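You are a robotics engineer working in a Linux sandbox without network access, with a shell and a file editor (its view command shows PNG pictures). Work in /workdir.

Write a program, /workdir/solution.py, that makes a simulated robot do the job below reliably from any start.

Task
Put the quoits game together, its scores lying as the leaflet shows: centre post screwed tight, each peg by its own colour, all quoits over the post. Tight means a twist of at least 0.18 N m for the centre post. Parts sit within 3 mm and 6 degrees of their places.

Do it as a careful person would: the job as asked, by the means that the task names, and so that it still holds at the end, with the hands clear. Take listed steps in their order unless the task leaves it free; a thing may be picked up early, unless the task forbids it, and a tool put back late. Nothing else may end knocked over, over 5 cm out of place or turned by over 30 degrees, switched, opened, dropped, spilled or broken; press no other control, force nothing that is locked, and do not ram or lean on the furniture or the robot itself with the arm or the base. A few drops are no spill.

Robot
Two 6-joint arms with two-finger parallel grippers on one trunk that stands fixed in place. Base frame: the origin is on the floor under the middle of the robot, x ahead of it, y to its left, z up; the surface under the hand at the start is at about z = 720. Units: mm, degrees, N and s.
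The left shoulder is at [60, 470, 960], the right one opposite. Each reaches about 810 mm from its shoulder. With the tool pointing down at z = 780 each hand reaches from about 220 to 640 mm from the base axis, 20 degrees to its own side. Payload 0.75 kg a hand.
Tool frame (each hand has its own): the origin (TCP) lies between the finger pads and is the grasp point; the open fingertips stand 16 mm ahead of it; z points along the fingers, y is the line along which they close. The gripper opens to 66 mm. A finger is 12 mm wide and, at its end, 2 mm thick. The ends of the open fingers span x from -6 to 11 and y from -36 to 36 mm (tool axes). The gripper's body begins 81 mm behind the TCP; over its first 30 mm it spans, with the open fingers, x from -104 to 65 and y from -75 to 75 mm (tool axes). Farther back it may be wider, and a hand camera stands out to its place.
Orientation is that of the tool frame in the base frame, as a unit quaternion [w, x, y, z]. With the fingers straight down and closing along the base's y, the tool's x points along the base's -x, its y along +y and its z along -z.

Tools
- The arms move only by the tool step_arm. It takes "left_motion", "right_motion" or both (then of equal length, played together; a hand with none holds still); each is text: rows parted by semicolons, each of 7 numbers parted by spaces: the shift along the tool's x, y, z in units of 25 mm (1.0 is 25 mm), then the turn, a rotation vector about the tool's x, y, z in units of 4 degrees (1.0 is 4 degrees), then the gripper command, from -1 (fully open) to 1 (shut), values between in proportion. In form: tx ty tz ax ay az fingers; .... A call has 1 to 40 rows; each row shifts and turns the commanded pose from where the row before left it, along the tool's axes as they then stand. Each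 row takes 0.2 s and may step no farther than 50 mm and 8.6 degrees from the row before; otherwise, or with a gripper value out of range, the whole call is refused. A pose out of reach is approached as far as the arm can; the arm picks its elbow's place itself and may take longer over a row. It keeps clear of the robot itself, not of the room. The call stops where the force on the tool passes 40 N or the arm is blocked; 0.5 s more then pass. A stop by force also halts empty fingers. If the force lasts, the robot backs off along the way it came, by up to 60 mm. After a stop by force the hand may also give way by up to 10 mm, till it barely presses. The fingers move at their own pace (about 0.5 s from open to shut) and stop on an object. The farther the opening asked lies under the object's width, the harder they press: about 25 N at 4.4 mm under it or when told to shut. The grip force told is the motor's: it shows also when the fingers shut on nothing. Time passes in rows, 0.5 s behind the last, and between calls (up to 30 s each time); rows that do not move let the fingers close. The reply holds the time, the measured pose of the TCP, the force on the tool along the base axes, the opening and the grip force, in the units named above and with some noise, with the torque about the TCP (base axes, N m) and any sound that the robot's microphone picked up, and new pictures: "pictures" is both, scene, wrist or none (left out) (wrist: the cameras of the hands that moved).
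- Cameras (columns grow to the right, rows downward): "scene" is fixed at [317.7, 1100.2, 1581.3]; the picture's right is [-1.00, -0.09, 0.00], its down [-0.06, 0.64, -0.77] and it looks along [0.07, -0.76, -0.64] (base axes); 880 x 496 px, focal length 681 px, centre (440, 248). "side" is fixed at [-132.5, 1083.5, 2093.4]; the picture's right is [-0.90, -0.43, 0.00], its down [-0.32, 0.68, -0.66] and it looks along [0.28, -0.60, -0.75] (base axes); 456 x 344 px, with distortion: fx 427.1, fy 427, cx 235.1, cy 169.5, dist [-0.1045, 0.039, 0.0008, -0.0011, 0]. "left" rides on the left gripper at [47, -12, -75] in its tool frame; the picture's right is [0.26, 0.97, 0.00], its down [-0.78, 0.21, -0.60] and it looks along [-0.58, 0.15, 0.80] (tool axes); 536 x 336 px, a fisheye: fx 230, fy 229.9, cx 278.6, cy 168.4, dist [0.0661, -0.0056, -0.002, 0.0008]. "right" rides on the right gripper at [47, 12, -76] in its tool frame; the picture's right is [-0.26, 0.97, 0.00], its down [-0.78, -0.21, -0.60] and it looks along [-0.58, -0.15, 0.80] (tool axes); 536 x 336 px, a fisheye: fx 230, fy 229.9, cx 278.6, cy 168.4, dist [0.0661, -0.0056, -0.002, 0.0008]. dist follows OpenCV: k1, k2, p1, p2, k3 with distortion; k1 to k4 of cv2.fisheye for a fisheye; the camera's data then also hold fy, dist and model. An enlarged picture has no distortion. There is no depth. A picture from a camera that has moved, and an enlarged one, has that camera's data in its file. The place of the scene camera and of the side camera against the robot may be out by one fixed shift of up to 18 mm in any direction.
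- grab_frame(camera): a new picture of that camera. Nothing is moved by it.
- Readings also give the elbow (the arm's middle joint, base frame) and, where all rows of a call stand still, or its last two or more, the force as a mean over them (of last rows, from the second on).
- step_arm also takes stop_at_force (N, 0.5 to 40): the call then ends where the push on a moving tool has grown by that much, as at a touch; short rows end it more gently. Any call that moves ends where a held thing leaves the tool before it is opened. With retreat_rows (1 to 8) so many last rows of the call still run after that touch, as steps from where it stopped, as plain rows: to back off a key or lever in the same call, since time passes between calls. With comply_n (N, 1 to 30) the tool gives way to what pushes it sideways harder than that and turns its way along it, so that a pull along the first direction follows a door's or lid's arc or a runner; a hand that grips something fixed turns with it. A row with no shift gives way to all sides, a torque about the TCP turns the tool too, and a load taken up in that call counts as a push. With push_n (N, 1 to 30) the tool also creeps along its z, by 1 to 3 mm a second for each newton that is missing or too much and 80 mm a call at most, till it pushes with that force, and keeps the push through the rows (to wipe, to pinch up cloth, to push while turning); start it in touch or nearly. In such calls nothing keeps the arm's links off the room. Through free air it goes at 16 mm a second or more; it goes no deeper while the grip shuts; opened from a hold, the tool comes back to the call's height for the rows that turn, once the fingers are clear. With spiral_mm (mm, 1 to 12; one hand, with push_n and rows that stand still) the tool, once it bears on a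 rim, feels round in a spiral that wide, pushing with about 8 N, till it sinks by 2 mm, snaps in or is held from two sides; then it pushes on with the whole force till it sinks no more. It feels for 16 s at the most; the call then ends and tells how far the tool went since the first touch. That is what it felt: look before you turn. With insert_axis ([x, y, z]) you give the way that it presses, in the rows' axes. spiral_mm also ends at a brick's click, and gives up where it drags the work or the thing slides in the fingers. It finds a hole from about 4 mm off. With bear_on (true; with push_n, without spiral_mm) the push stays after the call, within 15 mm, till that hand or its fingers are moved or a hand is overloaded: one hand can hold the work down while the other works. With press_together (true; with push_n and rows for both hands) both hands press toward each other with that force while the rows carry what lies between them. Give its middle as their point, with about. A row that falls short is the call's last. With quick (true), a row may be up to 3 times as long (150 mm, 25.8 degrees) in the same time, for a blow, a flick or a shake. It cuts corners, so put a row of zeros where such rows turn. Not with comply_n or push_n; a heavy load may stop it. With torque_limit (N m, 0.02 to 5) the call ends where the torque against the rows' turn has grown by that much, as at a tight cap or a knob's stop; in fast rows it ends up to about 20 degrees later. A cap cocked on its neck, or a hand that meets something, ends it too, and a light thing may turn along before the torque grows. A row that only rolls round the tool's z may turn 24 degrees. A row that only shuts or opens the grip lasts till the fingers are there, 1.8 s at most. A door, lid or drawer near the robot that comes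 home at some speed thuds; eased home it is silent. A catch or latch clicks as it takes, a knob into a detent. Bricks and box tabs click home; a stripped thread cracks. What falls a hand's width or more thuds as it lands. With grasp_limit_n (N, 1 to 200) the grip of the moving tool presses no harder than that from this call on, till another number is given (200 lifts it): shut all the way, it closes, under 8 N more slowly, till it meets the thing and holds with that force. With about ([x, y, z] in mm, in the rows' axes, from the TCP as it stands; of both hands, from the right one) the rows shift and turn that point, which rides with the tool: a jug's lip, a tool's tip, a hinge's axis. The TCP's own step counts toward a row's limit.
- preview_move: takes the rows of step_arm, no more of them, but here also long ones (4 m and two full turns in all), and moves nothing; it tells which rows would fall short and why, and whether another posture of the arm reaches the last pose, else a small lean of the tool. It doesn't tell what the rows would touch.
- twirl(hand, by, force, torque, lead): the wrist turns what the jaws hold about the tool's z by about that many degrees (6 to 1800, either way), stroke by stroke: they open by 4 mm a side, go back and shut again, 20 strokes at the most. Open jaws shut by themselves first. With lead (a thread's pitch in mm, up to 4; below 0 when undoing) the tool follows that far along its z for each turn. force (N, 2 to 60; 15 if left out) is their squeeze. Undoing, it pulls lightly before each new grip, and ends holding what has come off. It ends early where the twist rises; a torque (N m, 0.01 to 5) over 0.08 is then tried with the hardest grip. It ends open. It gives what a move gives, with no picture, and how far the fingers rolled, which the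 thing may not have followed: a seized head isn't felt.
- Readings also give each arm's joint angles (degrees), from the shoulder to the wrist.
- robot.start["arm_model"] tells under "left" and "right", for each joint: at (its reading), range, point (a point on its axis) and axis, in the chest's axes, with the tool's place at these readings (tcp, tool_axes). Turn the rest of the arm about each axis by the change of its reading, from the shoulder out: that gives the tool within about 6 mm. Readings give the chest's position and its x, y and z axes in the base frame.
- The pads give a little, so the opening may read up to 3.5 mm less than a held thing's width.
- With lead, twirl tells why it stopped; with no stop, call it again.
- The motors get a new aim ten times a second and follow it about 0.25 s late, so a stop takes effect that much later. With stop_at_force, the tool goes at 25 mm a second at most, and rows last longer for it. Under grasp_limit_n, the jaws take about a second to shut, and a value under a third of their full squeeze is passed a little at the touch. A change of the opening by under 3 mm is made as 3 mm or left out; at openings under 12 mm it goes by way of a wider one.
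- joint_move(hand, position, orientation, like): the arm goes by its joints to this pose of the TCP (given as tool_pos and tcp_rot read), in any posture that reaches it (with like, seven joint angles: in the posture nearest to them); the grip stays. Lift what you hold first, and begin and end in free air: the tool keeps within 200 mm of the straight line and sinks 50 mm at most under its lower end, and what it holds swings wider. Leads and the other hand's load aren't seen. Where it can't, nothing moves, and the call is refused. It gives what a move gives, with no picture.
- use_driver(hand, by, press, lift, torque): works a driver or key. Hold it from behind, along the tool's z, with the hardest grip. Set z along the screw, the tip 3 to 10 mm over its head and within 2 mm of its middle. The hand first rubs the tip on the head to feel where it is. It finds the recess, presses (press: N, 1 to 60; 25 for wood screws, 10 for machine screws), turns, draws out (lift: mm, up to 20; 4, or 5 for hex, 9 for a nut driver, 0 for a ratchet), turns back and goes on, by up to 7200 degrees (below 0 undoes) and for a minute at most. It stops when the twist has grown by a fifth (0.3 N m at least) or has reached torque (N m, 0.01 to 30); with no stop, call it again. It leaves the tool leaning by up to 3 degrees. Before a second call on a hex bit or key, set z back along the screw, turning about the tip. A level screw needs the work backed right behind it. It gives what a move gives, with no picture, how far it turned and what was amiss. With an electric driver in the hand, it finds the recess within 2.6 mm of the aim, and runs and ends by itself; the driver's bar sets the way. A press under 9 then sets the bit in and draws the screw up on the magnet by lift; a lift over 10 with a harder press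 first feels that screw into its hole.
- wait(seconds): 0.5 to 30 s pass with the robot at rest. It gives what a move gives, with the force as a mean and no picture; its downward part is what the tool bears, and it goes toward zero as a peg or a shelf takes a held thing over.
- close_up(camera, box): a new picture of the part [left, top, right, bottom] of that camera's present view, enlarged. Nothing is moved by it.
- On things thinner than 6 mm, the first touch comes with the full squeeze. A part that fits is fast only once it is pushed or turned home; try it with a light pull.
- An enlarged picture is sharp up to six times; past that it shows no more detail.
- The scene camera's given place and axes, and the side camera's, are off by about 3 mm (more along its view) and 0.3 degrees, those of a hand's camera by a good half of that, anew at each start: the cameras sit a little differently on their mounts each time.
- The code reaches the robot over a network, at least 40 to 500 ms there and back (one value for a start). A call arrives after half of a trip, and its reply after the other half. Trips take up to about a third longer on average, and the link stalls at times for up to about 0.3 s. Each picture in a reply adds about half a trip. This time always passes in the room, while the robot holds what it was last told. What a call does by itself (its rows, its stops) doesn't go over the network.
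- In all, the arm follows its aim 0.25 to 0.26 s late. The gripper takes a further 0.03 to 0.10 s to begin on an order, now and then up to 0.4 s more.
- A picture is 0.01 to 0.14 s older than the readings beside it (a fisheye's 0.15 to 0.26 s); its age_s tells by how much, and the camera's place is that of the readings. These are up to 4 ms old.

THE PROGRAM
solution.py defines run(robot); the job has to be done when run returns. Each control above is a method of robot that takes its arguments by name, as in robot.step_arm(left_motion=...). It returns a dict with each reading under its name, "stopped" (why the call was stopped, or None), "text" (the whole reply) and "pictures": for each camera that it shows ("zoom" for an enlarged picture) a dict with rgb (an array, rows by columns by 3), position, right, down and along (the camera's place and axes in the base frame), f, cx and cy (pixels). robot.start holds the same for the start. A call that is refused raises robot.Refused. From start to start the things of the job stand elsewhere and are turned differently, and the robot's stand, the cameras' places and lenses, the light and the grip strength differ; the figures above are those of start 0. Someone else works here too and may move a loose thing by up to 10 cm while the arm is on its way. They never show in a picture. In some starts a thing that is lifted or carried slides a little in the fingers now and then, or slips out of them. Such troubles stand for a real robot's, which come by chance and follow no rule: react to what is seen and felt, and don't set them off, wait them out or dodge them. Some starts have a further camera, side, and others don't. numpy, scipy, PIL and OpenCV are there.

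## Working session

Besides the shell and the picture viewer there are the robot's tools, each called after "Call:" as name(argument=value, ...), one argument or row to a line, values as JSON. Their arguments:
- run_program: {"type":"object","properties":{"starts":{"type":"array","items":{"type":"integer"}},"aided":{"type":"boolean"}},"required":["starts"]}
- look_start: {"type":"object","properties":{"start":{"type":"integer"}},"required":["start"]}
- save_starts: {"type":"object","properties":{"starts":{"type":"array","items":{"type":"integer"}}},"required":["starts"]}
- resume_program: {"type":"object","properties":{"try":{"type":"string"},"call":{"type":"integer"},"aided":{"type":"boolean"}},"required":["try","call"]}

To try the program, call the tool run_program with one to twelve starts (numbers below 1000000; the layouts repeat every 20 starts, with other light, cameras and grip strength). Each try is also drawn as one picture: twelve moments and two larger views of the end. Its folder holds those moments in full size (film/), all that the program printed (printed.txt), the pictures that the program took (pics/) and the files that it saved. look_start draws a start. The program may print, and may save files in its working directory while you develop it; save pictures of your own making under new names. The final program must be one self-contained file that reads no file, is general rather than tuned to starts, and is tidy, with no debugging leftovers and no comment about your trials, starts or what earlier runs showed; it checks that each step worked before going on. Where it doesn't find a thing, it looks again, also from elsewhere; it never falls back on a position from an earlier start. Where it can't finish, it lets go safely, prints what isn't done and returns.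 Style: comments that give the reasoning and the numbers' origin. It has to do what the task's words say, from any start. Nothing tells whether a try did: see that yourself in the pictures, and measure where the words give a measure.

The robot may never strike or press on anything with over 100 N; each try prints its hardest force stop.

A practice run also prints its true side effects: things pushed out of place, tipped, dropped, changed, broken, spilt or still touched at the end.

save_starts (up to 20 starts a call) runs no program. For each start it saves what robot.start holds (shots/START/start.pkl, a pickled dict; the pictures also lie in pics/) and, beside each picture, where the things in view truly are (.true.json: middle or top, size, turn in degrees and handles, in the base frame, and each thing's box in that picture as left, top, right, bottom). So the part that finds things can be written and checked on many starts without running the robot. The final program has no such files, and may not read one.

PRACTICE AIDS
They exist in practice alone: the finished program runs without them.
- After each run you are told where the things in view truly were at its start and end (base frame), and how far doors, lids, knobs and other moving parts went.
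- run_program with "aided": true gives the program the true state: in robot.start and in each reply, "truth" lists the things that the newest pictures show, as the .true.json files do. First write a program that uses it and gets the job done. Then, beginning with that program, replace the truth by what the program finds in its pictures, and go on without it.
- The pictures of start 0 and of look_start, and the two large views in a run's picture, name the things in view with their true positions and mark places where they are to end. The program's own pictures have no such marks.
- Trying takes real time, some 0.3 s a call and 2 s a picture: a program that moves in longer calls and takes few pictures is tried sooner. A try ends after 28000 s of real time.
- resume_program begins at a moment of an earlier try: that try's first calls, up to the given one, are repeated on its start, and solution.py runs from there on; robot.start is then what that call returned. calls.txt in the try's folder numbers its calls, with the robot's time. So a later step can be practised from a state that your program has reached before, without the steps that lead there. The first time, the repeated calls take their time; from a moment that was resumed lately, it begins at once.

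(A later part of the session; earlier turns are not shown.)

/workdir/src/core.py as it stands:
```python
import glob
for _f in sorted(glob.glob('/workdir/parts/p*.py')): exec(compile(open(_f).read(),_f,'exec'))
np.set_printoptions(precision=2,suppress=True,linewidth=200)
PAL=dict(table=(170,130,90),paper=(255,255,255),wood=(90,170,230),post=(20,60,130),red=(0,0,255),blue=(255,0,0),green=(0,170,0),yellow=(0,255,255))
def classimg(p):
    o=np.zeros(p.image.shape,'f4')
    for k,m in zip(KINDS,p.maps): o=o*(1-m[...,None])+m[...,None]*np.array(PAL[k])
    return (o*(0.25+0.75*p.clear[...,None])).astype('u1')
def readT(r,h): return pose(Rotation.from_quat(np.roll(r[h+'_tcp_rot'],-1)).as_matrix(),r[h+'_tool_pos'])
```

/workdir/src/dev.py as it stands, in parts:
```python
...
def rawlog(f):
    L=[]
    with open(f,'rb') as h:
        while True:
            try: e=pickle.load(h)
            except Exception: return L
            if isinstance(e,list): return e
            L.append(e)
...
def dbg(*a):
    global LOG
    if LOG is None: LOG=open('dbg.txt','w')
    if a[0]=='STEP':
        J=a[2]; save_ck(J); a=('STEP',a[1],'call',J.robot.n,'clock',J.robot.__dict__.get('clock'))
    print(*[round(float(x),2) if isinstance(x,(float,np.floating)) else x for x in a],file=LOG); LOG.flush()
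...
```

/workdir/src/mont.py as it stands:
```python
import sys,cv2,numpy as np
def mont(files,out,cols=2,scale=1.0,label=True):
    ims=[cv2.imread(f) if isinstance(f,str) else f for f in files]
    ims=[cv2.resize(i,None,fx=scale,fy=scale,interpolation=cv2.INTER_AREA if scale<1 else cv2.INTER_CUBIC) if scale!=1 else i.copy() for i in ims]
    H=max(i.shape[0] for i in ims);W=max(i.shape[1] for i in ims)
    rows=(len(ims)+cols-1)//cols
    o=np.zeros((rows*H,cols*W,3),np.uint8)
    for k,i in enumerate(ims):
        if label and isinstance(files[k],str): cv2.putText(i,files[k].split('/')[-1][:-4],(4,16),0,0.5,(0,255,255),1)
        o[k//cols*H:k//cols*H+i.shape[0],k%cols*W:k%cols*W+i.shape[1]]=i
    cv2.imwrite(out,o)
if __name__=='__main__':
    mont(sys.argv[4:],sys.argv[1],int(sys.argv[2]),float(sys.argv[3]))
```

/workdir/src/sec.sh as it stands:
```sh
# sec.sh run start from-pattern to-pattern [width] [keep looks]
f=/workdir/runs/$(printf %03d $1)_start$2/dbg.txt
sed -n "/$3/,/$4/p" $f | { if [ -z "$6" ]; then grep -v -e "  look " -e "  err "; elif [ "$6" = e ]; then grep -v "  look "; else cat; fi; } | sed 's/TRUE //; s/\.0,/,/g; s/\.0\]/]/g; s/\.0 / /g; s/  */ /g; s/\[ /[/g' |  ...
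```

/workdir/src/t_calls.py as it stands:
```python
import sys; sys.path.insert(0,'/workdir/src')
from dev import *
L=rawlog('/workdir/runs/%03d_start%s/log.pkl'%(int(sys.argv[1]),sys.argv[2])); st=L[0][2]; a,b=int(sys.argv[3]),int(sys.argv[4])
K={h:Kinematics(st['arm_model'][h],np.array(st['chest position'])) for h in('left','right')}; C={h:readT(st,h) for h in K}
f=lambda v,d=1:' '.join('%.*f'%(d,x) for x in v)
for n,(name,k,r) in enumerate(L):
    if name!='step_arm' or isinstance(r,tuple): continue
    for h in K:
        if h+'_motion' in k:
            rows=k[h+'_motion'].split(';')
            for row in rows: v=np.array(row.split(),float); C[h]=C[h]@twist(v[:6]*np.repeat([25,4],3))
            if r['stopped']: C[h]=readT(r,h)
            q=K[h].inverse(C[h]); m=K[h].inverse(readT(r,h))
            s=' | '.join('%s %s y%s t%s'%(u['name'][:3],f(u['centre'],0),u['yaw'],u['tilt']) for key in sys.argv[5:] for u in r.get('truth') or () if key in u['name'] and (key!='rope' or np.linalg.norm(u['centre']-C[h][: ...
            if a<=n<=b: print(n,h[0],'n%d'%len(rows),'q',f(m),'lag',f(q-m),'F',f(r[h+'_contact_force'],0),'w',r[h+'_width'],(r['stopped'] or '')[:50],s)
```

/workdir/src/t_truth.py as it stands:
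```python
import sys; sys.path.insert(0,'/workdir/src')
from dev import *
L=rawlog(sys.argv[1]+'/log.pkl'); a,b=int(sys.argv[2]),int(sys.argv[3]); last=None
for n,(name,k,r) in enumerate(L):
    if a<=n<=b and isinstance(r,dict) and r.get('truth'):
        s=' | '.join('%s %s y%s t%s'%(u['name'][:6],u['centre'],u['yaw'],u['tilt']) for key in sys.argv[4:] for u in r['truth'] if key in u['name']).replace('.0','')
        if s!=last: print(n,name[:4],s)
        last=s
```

View /workdir/v/a.png

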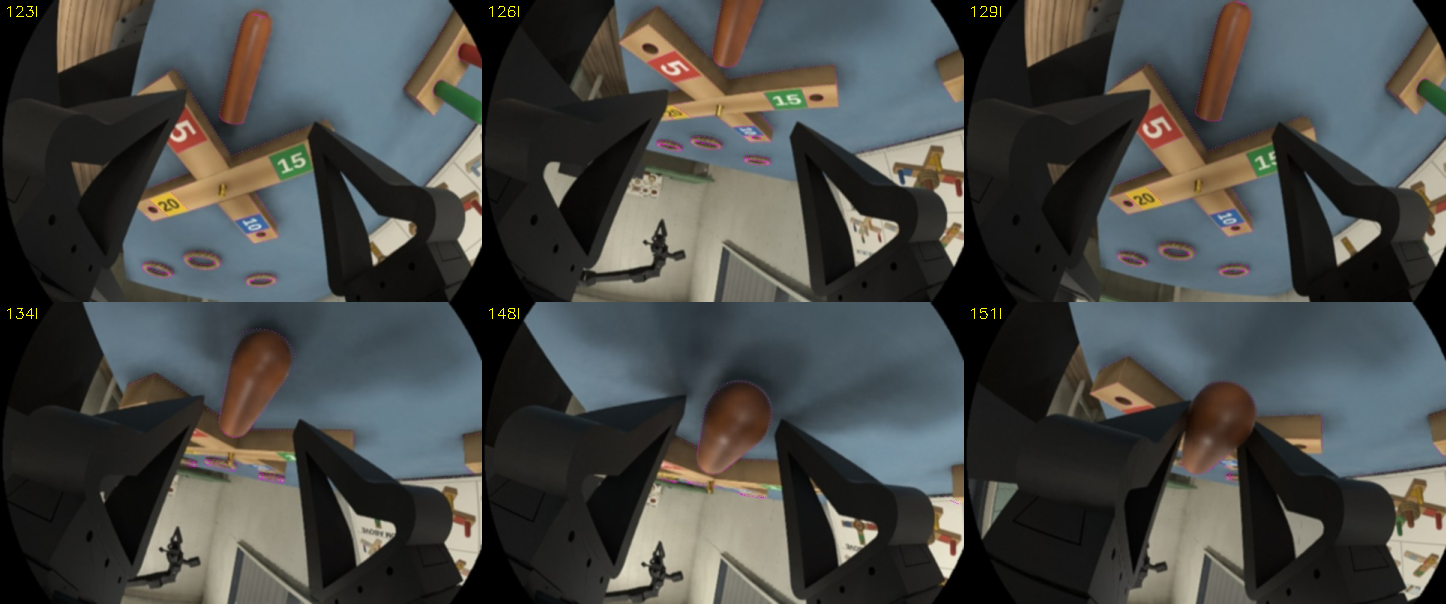

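```bash
cd /workdir && for i in 1 3 4 5 6 7 8; do echo "== $i"; sed -n '/STEP red/,/STEP quoit 1/p' runs/026_start$i/dbg.txt | python3 -c "
import sys,re
o=''
for l in sys.stdin:
    v=re.findall(r'-?\d+\.?\d*',l)
    if l.startswith('STEP'): o+='\n'+l.split()[1][:3]
    elif l.startswith('PLANT'): o+=' P'+v[0]
    elif l.startswith('   at'): v=list(map(float,v)); o+=' (%.0f t%.0f F%.0f)'%(v[2],(v[3]**2+v[4]**2)**.5,v[8])
print(o.strip()[:-4])"; done; python3 src/t_calls.py 26 6 262 274 "green q" | cut -c1-170
```

```text
== 1
red P12 (13 t1 F4) (2 t2 F8)
blu P12 (13 t0 F-0) (2 t2 F4)
gre P12 (13 t0 F-1) (10 t8 F11) (-1 t4 F15)
yel P12 (13 t3 F-1) (1 t1 F8)
== 3
red P12 (11 t1 F-3) (2 t0 F4)
blu P12 (13 t1 F3) (11 t5 F4) (3 t5 F9) (1 t1 F13)
gre P12 (11 t1 F2) (0 t2 F6)
yel P12 (17 t1 F4) P-12 (14 t1 F4) (11 t8 F12) (-2 t4 F16)
== 4
red P12 (12 t1 F-0) (5 t6 F4) (-1 t3 F9)
blu P12 (13 t1 F3) (0 t1 F2)
gre P12 (12 t1 F1) (-2 t4 F3)
yel P12 (11 t0 F-0) (-1 t0 F5)
== 5
red P12 (11 t0 F1) (1 t0 F2)
blu P12 (14 t0 F2) (11 t7 F8) (1 t0 F14)
gre P12 (14 t2 F3) (1 t1 F8)
yel P12 (13 t0 F-2) (1 t2 F1)
== 6
red P12 (13 t0 F0) (2 t1 F8)
blu P12 (13 t0 F1) (1 t3 F3)
gre P12 (14 t1 F2) (12 t9 F16) (2 t5 F12)
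yel P12 (14 t1 F1) (12 t7 F6) (1 t1 F11)
== 7
red P12 (12 t1 F1) (1 t1 F8)
blu P12 (14 t0 F3) (9 t10 F13) (0 t1 F16)
gre P12 (13 t0 F2) (-0 t3 F8)
yel P12 (13 t1 F-1) (6 t7 F13) (1 t1 F22)
== 8
red P12 (13 t2 F0) (7 t6 F12) (0 t2 F12)
blu P12 (16 t2 F3) P-12 (20 t1 F5) P0 (17 t0 F2) P12 (14 t1 F3) (12 t7 F10) (-9 t1 F13)
gre P12 (13 t4 F0) (12 t8 F4) (5 t3 F4) (1 t1 F7)
yel P12 (13 t2 F2) (3 t3 F6) (1 t0 F5)
262 l n26 q 54.5 28.5 105.2 -5.6 48.1 7.1 lag 0.2 0.5 0.1 -0.1 -0.3 -0.8 F -2 3 2 w 18.4  gre 303 148 783 y-90 t1
264 l n9 q 54.7 29.2 105.4 -6.3 45.6 7.7 lag 0.2 1.8 1.1 -0.0 -1.1 -0.6 F -2 2 20 w 18.4  gre 306 143 779 y-86 t9
265 l n5 q 54.7 29.5 105.6 -6.4 44.7 7.9 lag -0.1 1.9 1.1 0.4 -0.1 -1.1 F -1 3 18 w 18.4  gre 306 143 779 y-86 t9
266 l n5 q 54.7 29.5 105.6 -6.5 44.7 7.9 lag -0.1 1.2 0.8 0.1 -1.0 -0.9 F -3 4 16 w 18.4  gre 306 143 779 y-86 t9
268 l n8 q 54.8 26.0 115.3 -8.2 27.7 9.4 lag -0.2 1.4 1.3 0.8 -0.4 -1.4 F -1 -0 17 w 18.4  gre 306 143 779 y-86 t8
269 l n5 q 54.8 26.9 115.5 -8.1 27.4 9.7 lag -0.0 1.9 1.7 0.9 1.1 -1.4 F 5 -5 13 w 18.4  gre 303 148 773 y-84 t1
270 l n5 q 54.9 27.0 115.5 -8.6 27.3 10.8 lag -0.2 1.1 0.9 1.1 -0.3 -2.2 F -1 2 12 w 18.4  gre 303 148 772 y-84 t1
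272 l n4 q 54.9 27.8 115.7 -8.6 27.3 10.7 lag -0.2 0.4 0.8 1.1 -0.3 -2.1 F 0 -1 4 w 38.5  gre 303 148 772 y-84 t1
273 l n9 q 54.9 19.1 115.3 -7.5 37.9 9.7 lag -0.1 -0.6 -0.6 0.7 0.6 -1.6 F -0 0 -4 w 38.5  gre 302 148 772 y-84 t1
```

```bash
cd /workdir && bash src/sec.sh 26 4 "STEP quoit 3" "END" 120 | head -30;  for i in 1 2 3 5 6 7 8; do grep -A12 "TAKE quoit" runs/026_start$i/dbg.txt | grep -e TAKE -e closed | awk '{if($1=="TAKE")printf "c%s ",$5; else printf "w%s/%s; ",$2,$3}'; echo; done; bash src/sec.sh 26 3 "STEP quoit 3" "no arm" 140 l;  python3 src/t_truth.py runs/026_start3 490 503 rope
```

```text
STEP quoit 3 call 553 clock 1037.9
TAKE quoit 3 right 7.11 [-2.79 -1.61 11.27 -36.44 136. 13.26] [31.82 66.01 51.04 -3.18 22.93 4.27]
closed 48 0.1 None
SETBACK the fingers missed the quoit 3
STEP quoit 3 call 563 clock 1061.2
TAKE quoit 3 right 7.11 [-2.79 -1.61 11.27 -36.44 136. 13.26] [31.83 65.66 51.7 -3.25 22.62 4.34]
closed 47 0.1 None
SETBACK the fingers missed the quoit 3
STEP quoit 3 call 574 clock 1086.5
TAKE quoit 3 right 7.11 [-2.79 -1.61 11.27 -36.44 136. 13.26] [31.83 65.83 51.36 -3.22 22.8 4.3 ]
closed 46.5 0 None
SETBACK the fingers missed the quoit 3
STEP quoit 3 call 585 clock 1112.0
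TAKE quoit 3 right 7.11 [-2.79 -1.61 11.27 -36.44 136. 13.26] [31.81 66.76 49.49 -2.89 23.87 4.03]
closed 42 0 None
SETBACK the quoit 3 slipped out
STEP quoit 3 call 597 clock 1139.0
LOST quoit 3 47.5
SEEK quoit 3 0
TAKE quoit 3 right 7.11 [-2.8 -1.6 11.27 -36.1 136.07 13.14] [32.23 66.38 50.32 -3.67 23.32 5.06]
closed 42.8 0 None
SETBACK the quoit 3 slipped out
STEP quoit 3 call 616 clock 1178.1
LOST quoit 3 45.0
SEEK quoit 3 0
TAKE quoit 3 right 7.11 [-2.82 -1.58 11.27 -35.55 136.19 12.94] [32.55 65.83 51.49 -4.25 22.74 5.87]
closed 42.5 0.1 None
SETBACK the quoit 3 slipped out
LOST quoit 3 45.5
SEEK quoit 3 0
c0.0 w40.6/0.1; c0.64 c2.15 w41.2/0.0; c2.15 w40.3/0.1; c0.64 w44.3/0.1; c0.64 w38.8/0.1; c0.0 w39.4/0.0; c0.64 w39.7/0.1; 
c2.15 w38.5/0.1; c2.15 w37.8/0.0; c2.15 w38.5/0.1; 
c2.15 w39.4/0.2; c2.15 w42.2/0.1; c2.15 
c0.0 w40.6/0.1; c0.64 c0.0 w39.0/0.1; c0.0 w40.6/0.0; c0.64 w38.4/0.0; c0.0 w40.0/0.2; c0.64 w42.9/0.1; 
c0.64 w39.6/0.1; c2.15 w42.8/0.0; c4.27 w36.0/0.1; 
c2.15 w39.9/0.1; c4.27 w36.5/0.0; c2.15 w36.1/0.2; 
c2.15 w41.9/0.1; c2.15 w36.9/0.0; c2.15 w40.3/0.2; 
STEP quoit 3 call 494 clock 933.1
TAKE quoit 3 right 2.15 [-0.66 -0.18 11.76 -20.64 156.79 4.01] [6.97 60.5 55.31 4.26 42.43 -10.66]
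 look 497r q3:63/1.00
 look 499r q3:93/0.00!
SETBACK the quoit 3 is not where it was
STEP quoit 3 call 499 clock 944.0
SEEK quoit 3 0
 look 502r q3:101/0.00! FOUND-q3[770. -435. 728.]
SETBACK no arm can move the quoit 3
STEP quoit 3 call 502 clock 948.6
SETBACK no arm can move the quoit 3
STEP quoit 3 call 502 clock 948.6
SETBACK no arm can move the quoit 3
STEP quoit 3 call 502 clock 948.6
SETBACK no arm can move the quoit 3
STEP quoit 3 call 502 clock 948.6
SETBACK no arm can move the quoit 3
490 step rope q [357, 80, 768] y43 t1 | rope q [358, 81, 751] y-109 t0 | rope q [692, -387, 727] y-97 t0
492 step rope q [356, 79, 765] y44 t0 | rope q [358, 81, 751] y-109 t0 | rope q [692, -387, 727] y-97 t0
493 step rope q [355, 79, 765] y43 t0 | rope q [357, 80, 751] y-109 t0 | rope q [692, -387, 727] y-97 t0
498 step rope q [355, 79, 765] y43 t0 | rope q [357, 80, 751] y-109 t0 | rope q [776, -438, 727] y-91 t0
```

```bash
cd /workdir && python3 src/t_calls.py 26 4 593 600 rope | cut -c1-170; python3 src/t_calls.py 26 4 561 564 rope | cut -c1-170;  cd runs/026_start4/ov; python3 /workdir/src/mont.py /workdir/v/a.png 2 0.7 562r.jpg 595r.jpg; cd /workdir; grep -B7 "closed 44.3" runs/026_start1/dbg.txt | cut -c1-120; grep -B4 "closed 48.0" runs/026_start4/dbg.txt | cut -c1-120
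```

```text
594 r n6 q 32.9 67.4 48.2 -5.9 24.5 3.1 lag -0.5 -0.5 -0.5 -1.3 0.3 0.1 F -9 -6 3 w 32.5  rop 656 -103 727 y-37 t0
596 r n4 q 32.7 67.4 47.7 -5.8 24.1 2.7 lag -0.3 -0.5 -0.0 -1.4 0.6 0.4 F -5 -4 5 w 42.0  rop 658 -101 729 y-38 t3
597 r n7 q 32.8 62.5 50.4 -4.5 27.2 1.8 lag -0.4 -2.2 -0.4 -2.2 0.8 0.6 F 11 7 -6 w 47.5  rop 654 -103 760 y-39 t1
598 r n4 q 32.8 62.5 50.4 -4.5 27.2 1.8 lag -0.4 -2.2 -0.4 -2.2 0.8 0.6 F 10 8 -4 w 47.5  rop 654 -103 760 y-39 t1
599 r n4 q 32.8 62.4 50.4 -5.0 27.3 2.3 lag -0.4 -2.1 -0.5 -1.6 0.7 0.0 F 9 7 -4 w 32.5  rop 653 -103 727 y-38 t0
600 r n1 q 32.8 62.4 50.5 -4.7 27.3 2.3 lag -0.3 -1.1 -0.2 -1.7 0.4 0.2 F 0 1 0 w 32.5  rop 653 -103 727 y-38 t0
561 r n5 q 32.5 65.9 50.9 -5.6 23.8 2.5 lag -0.4 -0.8 -0.2 -1.1 0.2 -0.4 F -6 -4 2 w 32.5  rop 651 -110 727 y-34 t0
563 r n4 q 32.5 65.8 50.5 -5.1 23.5 2.4 lag -0.4 -0.7 0.3 -1.7 0.6 -0.3 F -4 -3 5 w 48.0  rop 654 -108 727 y-35 t0
564 r n4 q 32.5 65.9 50.6 -4.7 23.5 1.6 lag -0.4 -0.8 0.2 -2.0 0.5 0.5 F -1 -1 2 w 33.0  rop 654 -108 727 y-35 t0
  look 488l q2:100/0.98
  look 490l q2:85/0.98
  err [-2.9  -0.91  0.97] [-0.31  0.01 -0.16]
  look 492l q2:84/1.00
  err [0.3  0.82 0.94] [0.03 0.46 0.27]
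  look 494l q2:72/0.97
  err [-0.67  0.25 -2.12] [ 0.46 -0.06 -0.09]
closed 44.3 0.1 None
  look 560r q3:90/0.91
  err [0.45 1.16 2.23] [0.41 0.18 0.16]
  look 562r q3:69/0.86
  err [-1.01 -1.96 -2.79] [-0.35  0.02  0.11]
closed 48.0 0.1 None
```

View /workdir/v/a.png

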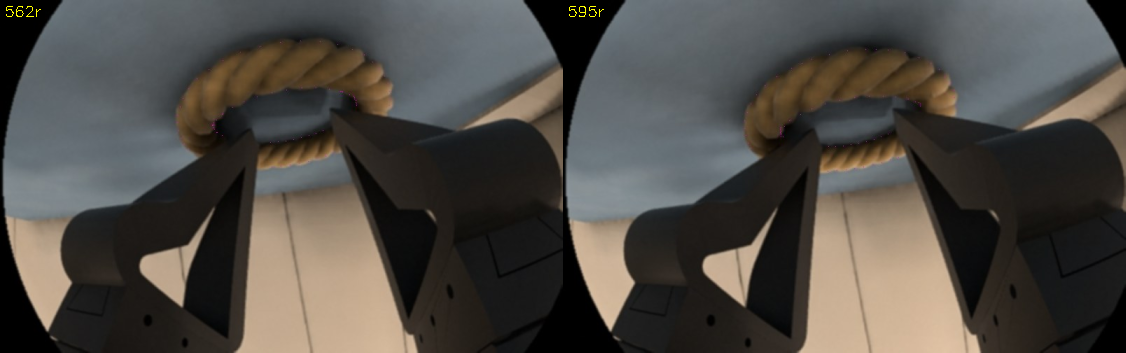

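```bash
cd /workdir && python3 src/t_calls.py 26 1 186 252 post lower | grep -v "n1[0-9] .* w 6" | awk '$3!="n3" || NR<12' | cut -c1-160 | sed 's/ q .* lag/ lag/' | head -32; grep -E "look (20[0-9]|21[0-2])" runs/026_start1/dbg.txt | cut -c1-150
```

```text
187 l n4 lag -0.3 0.1 0.1 -0.2 -0.2 0.3 F 0 1 -0 w 24.5  cen 407 162 796 y175 t0 | low 407 162 739 y-75 t0
188 l n5 lag -0.2 1.6 1.0 -0.2 -0.0 0.1 F 3 -2 12 w 24.5  cen 408 162 796 y175 t0 | low 408 162 739 y-75 t0
189 l n39 lag 0.0 0.0 0.0 0.0 0.0 0.0 F 2 -2 1 w 24.5 stopped in row 21 (left hand): the torque grew by  cen 400 171 795 y54 t0 |
190 l n5 lag -0.2 1.6 0.9 -0.2 -0.2 -0.3 F -2 -0 15 w 24.5  cen 400 171 795 y54 t0 | low 400 171 739 y-98 t0
191 l n5 lag -0.3 1.6 0.7 -0.2 0.0 -1.6 F -1 -1 12 w 24.5  cen 400 171 795 y54 t0 | low 400 171 739 y-98 t0
192 l n3 lag -0.2 1.5 0.7 -0.3 0.1 -1.6 F -0 -2 11 w 24.5  cen 400 171 795 y54 t0 | low 400 171 739 y-98 t0
193 l n3 lag -0.3 1.4 0.7 -0.2 -0.0 -1.6 F -2 -0 12 w 24.5  cen 400 171 795 y54 t0 | low 400 171 739 y-98 t0
194 l n3 lag -0.3 1.5 0.5 -0.0 0.2 -1.3 F -1 -1 10 w 24.5  cen 400 171 795 y54 t0 | low 400 171 739 y-98 t0
195 l n3 lag -0.3 1.4 0.5 -0.1 0.2 -1.6 F 1 -2 10 w 24.5  cen 400 171 795 y54 t0 | low 400 171 739 y-98 t0
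196 l n5 lag -0.3 0.1 0.1 -0.1 -0.2 -0.3 F 0 -1 2 w 24.5  cen 400 171 795 y54 t0 | low 400 171 739 y-98 t0
197 l n4 lag -0.2 0.1 0.1 0.0 -0.1 -0.4 F -0 0 0 w 60.5  cen 400 171 795 y54 t0 | low 400 171 739 y-98 t0
198 l n5 lag -0.2 0.1 0.1 0.1 -0.2 -0.3 F -0 -1 0 w 60.5  cen 400 171 795 y54 t0 | low 400 171 739 y-98 t0
199 l n5 lag -0.1 0.0 0.0 0.1 -0.0 -1.1 F 1 -2 0 w 60.5  cen 400 171 795 y54 t0 | low 400 171 739 y-98 t0
204 l n7 lag -0.1 -1.1 -0.4 0.3 -0.0 -1.0 F -0 -0 -3 w 60.5  cen 400 171 795 y54 t0 | low 400 171 739 y-98 t0
205 l n30 lag -0.3 -0.5 -0.5 0.2 0.2 -0.7 F 1 0 -2 w 66.0  cen 400 171 795 y54 t0 | low 400 171 739 y-98 t0
207 l n1 lag -0.2 -0.5 -0.2 0.1 0.0 -1.0 F 3 -3 -1 w 60.1  cen 400 171 795 y54 t0 | low 400 171 739 y-98 t0
208 l n6 lag -0.1 -0.7 -0.3 -0.0 0.6 -0.6 F 6 -5 0 w 66.0  cen 400 171 795 y54 t0 | low 400 171 739 y-98 t0
210 l n5 lag 0.0 0.5 0.1 0.2 0.2 -0.5 F 1 0 2 w 60.1  cen 400 171 795 y54 t0 | low 400 171 739 y-98 t0
214 l n7 lag 0.0 0.6 0.1 0.3 0.0 -1.3 F 1 -1 2 w 60.1  cen 400 171 795 y54 t0 | low 400 171 739 y-98 t0
215 l n4 lag -0.0 0.4 0.3 0.3 -0.2 -1.1 F 1 -1 3 w 24.5  cen 401 171 795 y54 t0 | low 401 171 739 y-98 t0
216 l n5 lag -0.1 1.6 0.6 0.1 0.3 -0.9 F -2 2 13 w 24.5  cen 401 171 795 y54 t0 | low 401 171 739 y-98 t0
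217 l n39 lag 0.0 0.0 0.0 0.0 0.0 0.0 F -1 2 -1 w 24.5 stopped in row 2 (left hand): the torque grew by t cen 401 171 795 y54 t0
218 l n5 lag -0.1 1.6 0.6 0.1 0.3 -1.3 F 2 -2 12 w 24.5  cen 401 171 795 y54 t0 | low 401 171 739 y-98 t0
219 l n6 lag 0.1 1.5 0.6 -0.3 0.4 -1.7 F 1 -0 11 w 24.5  cen 401 171 795 y54 t0 | low 401 171 739 y-98 t0
224 l n5 lag -0.1 0.0 -0.2 0.0 0.1 -0.8 F -2 1 1 w 24.5  cen 401 171 795 y54 t0 | low 401 171 739 y-98 t0
225 l n4 lag -0.1 0.0 -0.2 0.0 0.1 -0.8 F -2 1 0 w 60.5  cen 401 171 795 y54 t0 | low 401 171 739 y-98 t0
226 l n5 lag -0.1 0.0 -0.2 -0.2 0.0 -0.4 F -3 2 0 w 60.5  cen 401 171 795 y54 t0 | low 401 171 739 y-98 t0
227 l n6 lag -0.1 0.1 -0.1 -0.2 0.0 -1.0 F -3 3 1 w 60.5  cen 401 171 795 y54 t0 | low 401 171 739 y-98 t0
232 l n2 lag -0.1 0.1 -0.1 -0.1 0.3 -0.7 F 0 1 -1 w 60.5  cen 401 171 795 y54 t0 | low 401 171 739 y-98 t0
234 l n4 lag -0.1 0.1 -0.0 -0.1 0.4 -0.7 F 0 1 0 w 24.5  cen 402 171 795 y54 t0 | low 402 171 739 y-98 t0
235 l n5 lag -0.1 1.6 0.6 0.1 0.3 -1.0 F -2 -0 13 w 24.5  cen 402 171 795 y54 t0 | low 402 171 739 y-98 t0
236 l n39 lag 0.0 0.0 0.0 0.0 0.0 0.0 F -2 1 0 w 24.5 stopped in row 3 (left hand): the torque grew by t cen 402 171 795 y54 t0 
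  look 206l low:103/0.09! FOUND-low[402. 172. 738.] upp:109/0.98 cen:73/1.00
  look 209l low:97/0.99 upp:103/0.99 cen:73/1.00
  look 211l low:94/1.00 upp:67/1.00 cen:91/1.00
```

```bash
cd /workdir && cat > /tmp/turns.py <<'E'
import sys; sys.path.insert(0,'/workdir/src')
from dev import *
for i in range(1,9):
    L=rawlog('runs/026_start%d/log.pkl'%i); tot=0; prev=None; out=[]
    for n,(name,k,r) in enumerate(L):
        if name!='step_arm': continue
        if 'torque_limit' in k:
            h=[x for x in k if 'motion' in x][0][:-7]; tot+=abs(r[h+'_joint angles'][6]-prev[h+'_joint angles'][6]); out.append((r[h+'_ft_torque'][2],r[h+'_contact_force'][2]))
            if r['stopped']: print(i,round(tot),out[:-1]); break
        prev=r
E
python3 /tmp/turns.py; cat > /tmp/sett.py <<'E'
import re,glob,sys,numpy as np
runs=[]
for f in glob.glob('/workdir/runs/%03d*/dbg.txt'%int(sys.argv[1])):
    cur=None
    for l in open(f):
        if l.startswith(('TAKE','JOIN','MOUNT','PLANT','RING','SET DOWN')): cur=[l.split()[0]]; runs.append(cur)
        elif l.startswith('  err') and cur: cur.append([float(x) for x in re.findall(r'-?\d+\.?\d*',l)][:3])
        elif not l.startswith('  look'): cur=None
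for kind in ('TAKE','SET','JOIN','MOUNT','PLANT','RING'):
    R=[r[1:] for r in runs if r[0]==kind and len(r)>1]
    print(kind,len(R),'n %.1f'%np.mean([len(r) for r in R]),*['[xy %.1f z %.1f+-%.1f]'%(np.mean([np.hypot(*r[i][:2]) for r in R if len(r)>i]),np.mean([r[i][2] for r in R if len(r)>i]),np.std([r[i][2] for r in R if len(r)>i])) for i in (0,1,-1)])
E
python3 /tmp/sett.py 26
```

```text
1 1500 [(0.07, 11.7), (0.07, 11.0), (0.06, 14.6), (0.11, 13.1), (0.08, 9.8)]
2 1443 [(0.11, 11.6), (0.13, 11.1), (0.09, 12.3), (0.09, 10.8), (0.11, 11.5)]
3 1451 [(0.11, 9.6), (0.1, 13.4), (0.12, 11.6), (0.13, 9.5), (0.05, 9.2)]
4 1442 [(0.09, 12.9), (0.07, 10.0), (0.12, 9.4), (0.05, 12.1), (0.06, 9.8)]
5 1452 [(0.11, 12.7), (0.11, 10.5), (0.12, 11.6), (0.09, 11.2), (0.02, 12.3)]
6 1454 [(0.09, 12.2), (0.12, 9.3), (0.15, 13.5), (0.11, 11.9), (0.09, 10.2)]
7 1436 [(0.06, 11.9), (0.04, 11.5), (0.06, 12.2), (0.02, 11.8), (0.07, 10.2)]
8 1449 [(0.08, 10.8), (0.06, 10.6), (0.07, 12.0), (0.08, 14.6), (0.1, 10.3)]
TAKE 106 n 3.8 [xy 2.6 z -1.1+-2.3] [xy 2.1 z 0.2+-1.3] [xy 1.1 z -0.1+-1.1]
SET 29 n 2.5 [xy 2.3 z -1.1+-2.9] [xy 1.8 z 0.3+-1.5] [xy 1.0 z 0.4+-0.9]
JOIN 20 n 5.2 [xy 1.9 z -0.3+-3.0] [xy 2.0 z 0.9+-1.7] [xy 0.5 z -0.2+-0.9]
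MOUNT 8 n 5.4 [xy 2.8 z -1.2+-1.0] [xy 1.7 z 0.6+-0.9] [xy 0.7 z 0.3+-0.6]
PLANT 44 n 4.1 [xy 2.6 z -1.5+-3.1] [xy 2.0 z 0.7+-1.3] [xy 0.7 z 0.4+-1.0]
RING 22 n 3.1 [xy 1.9 z -1.2+-2.3] [xy 2.0 z 0.5+-3.9] [xy 0.9 z 0.5+-1.4]
```

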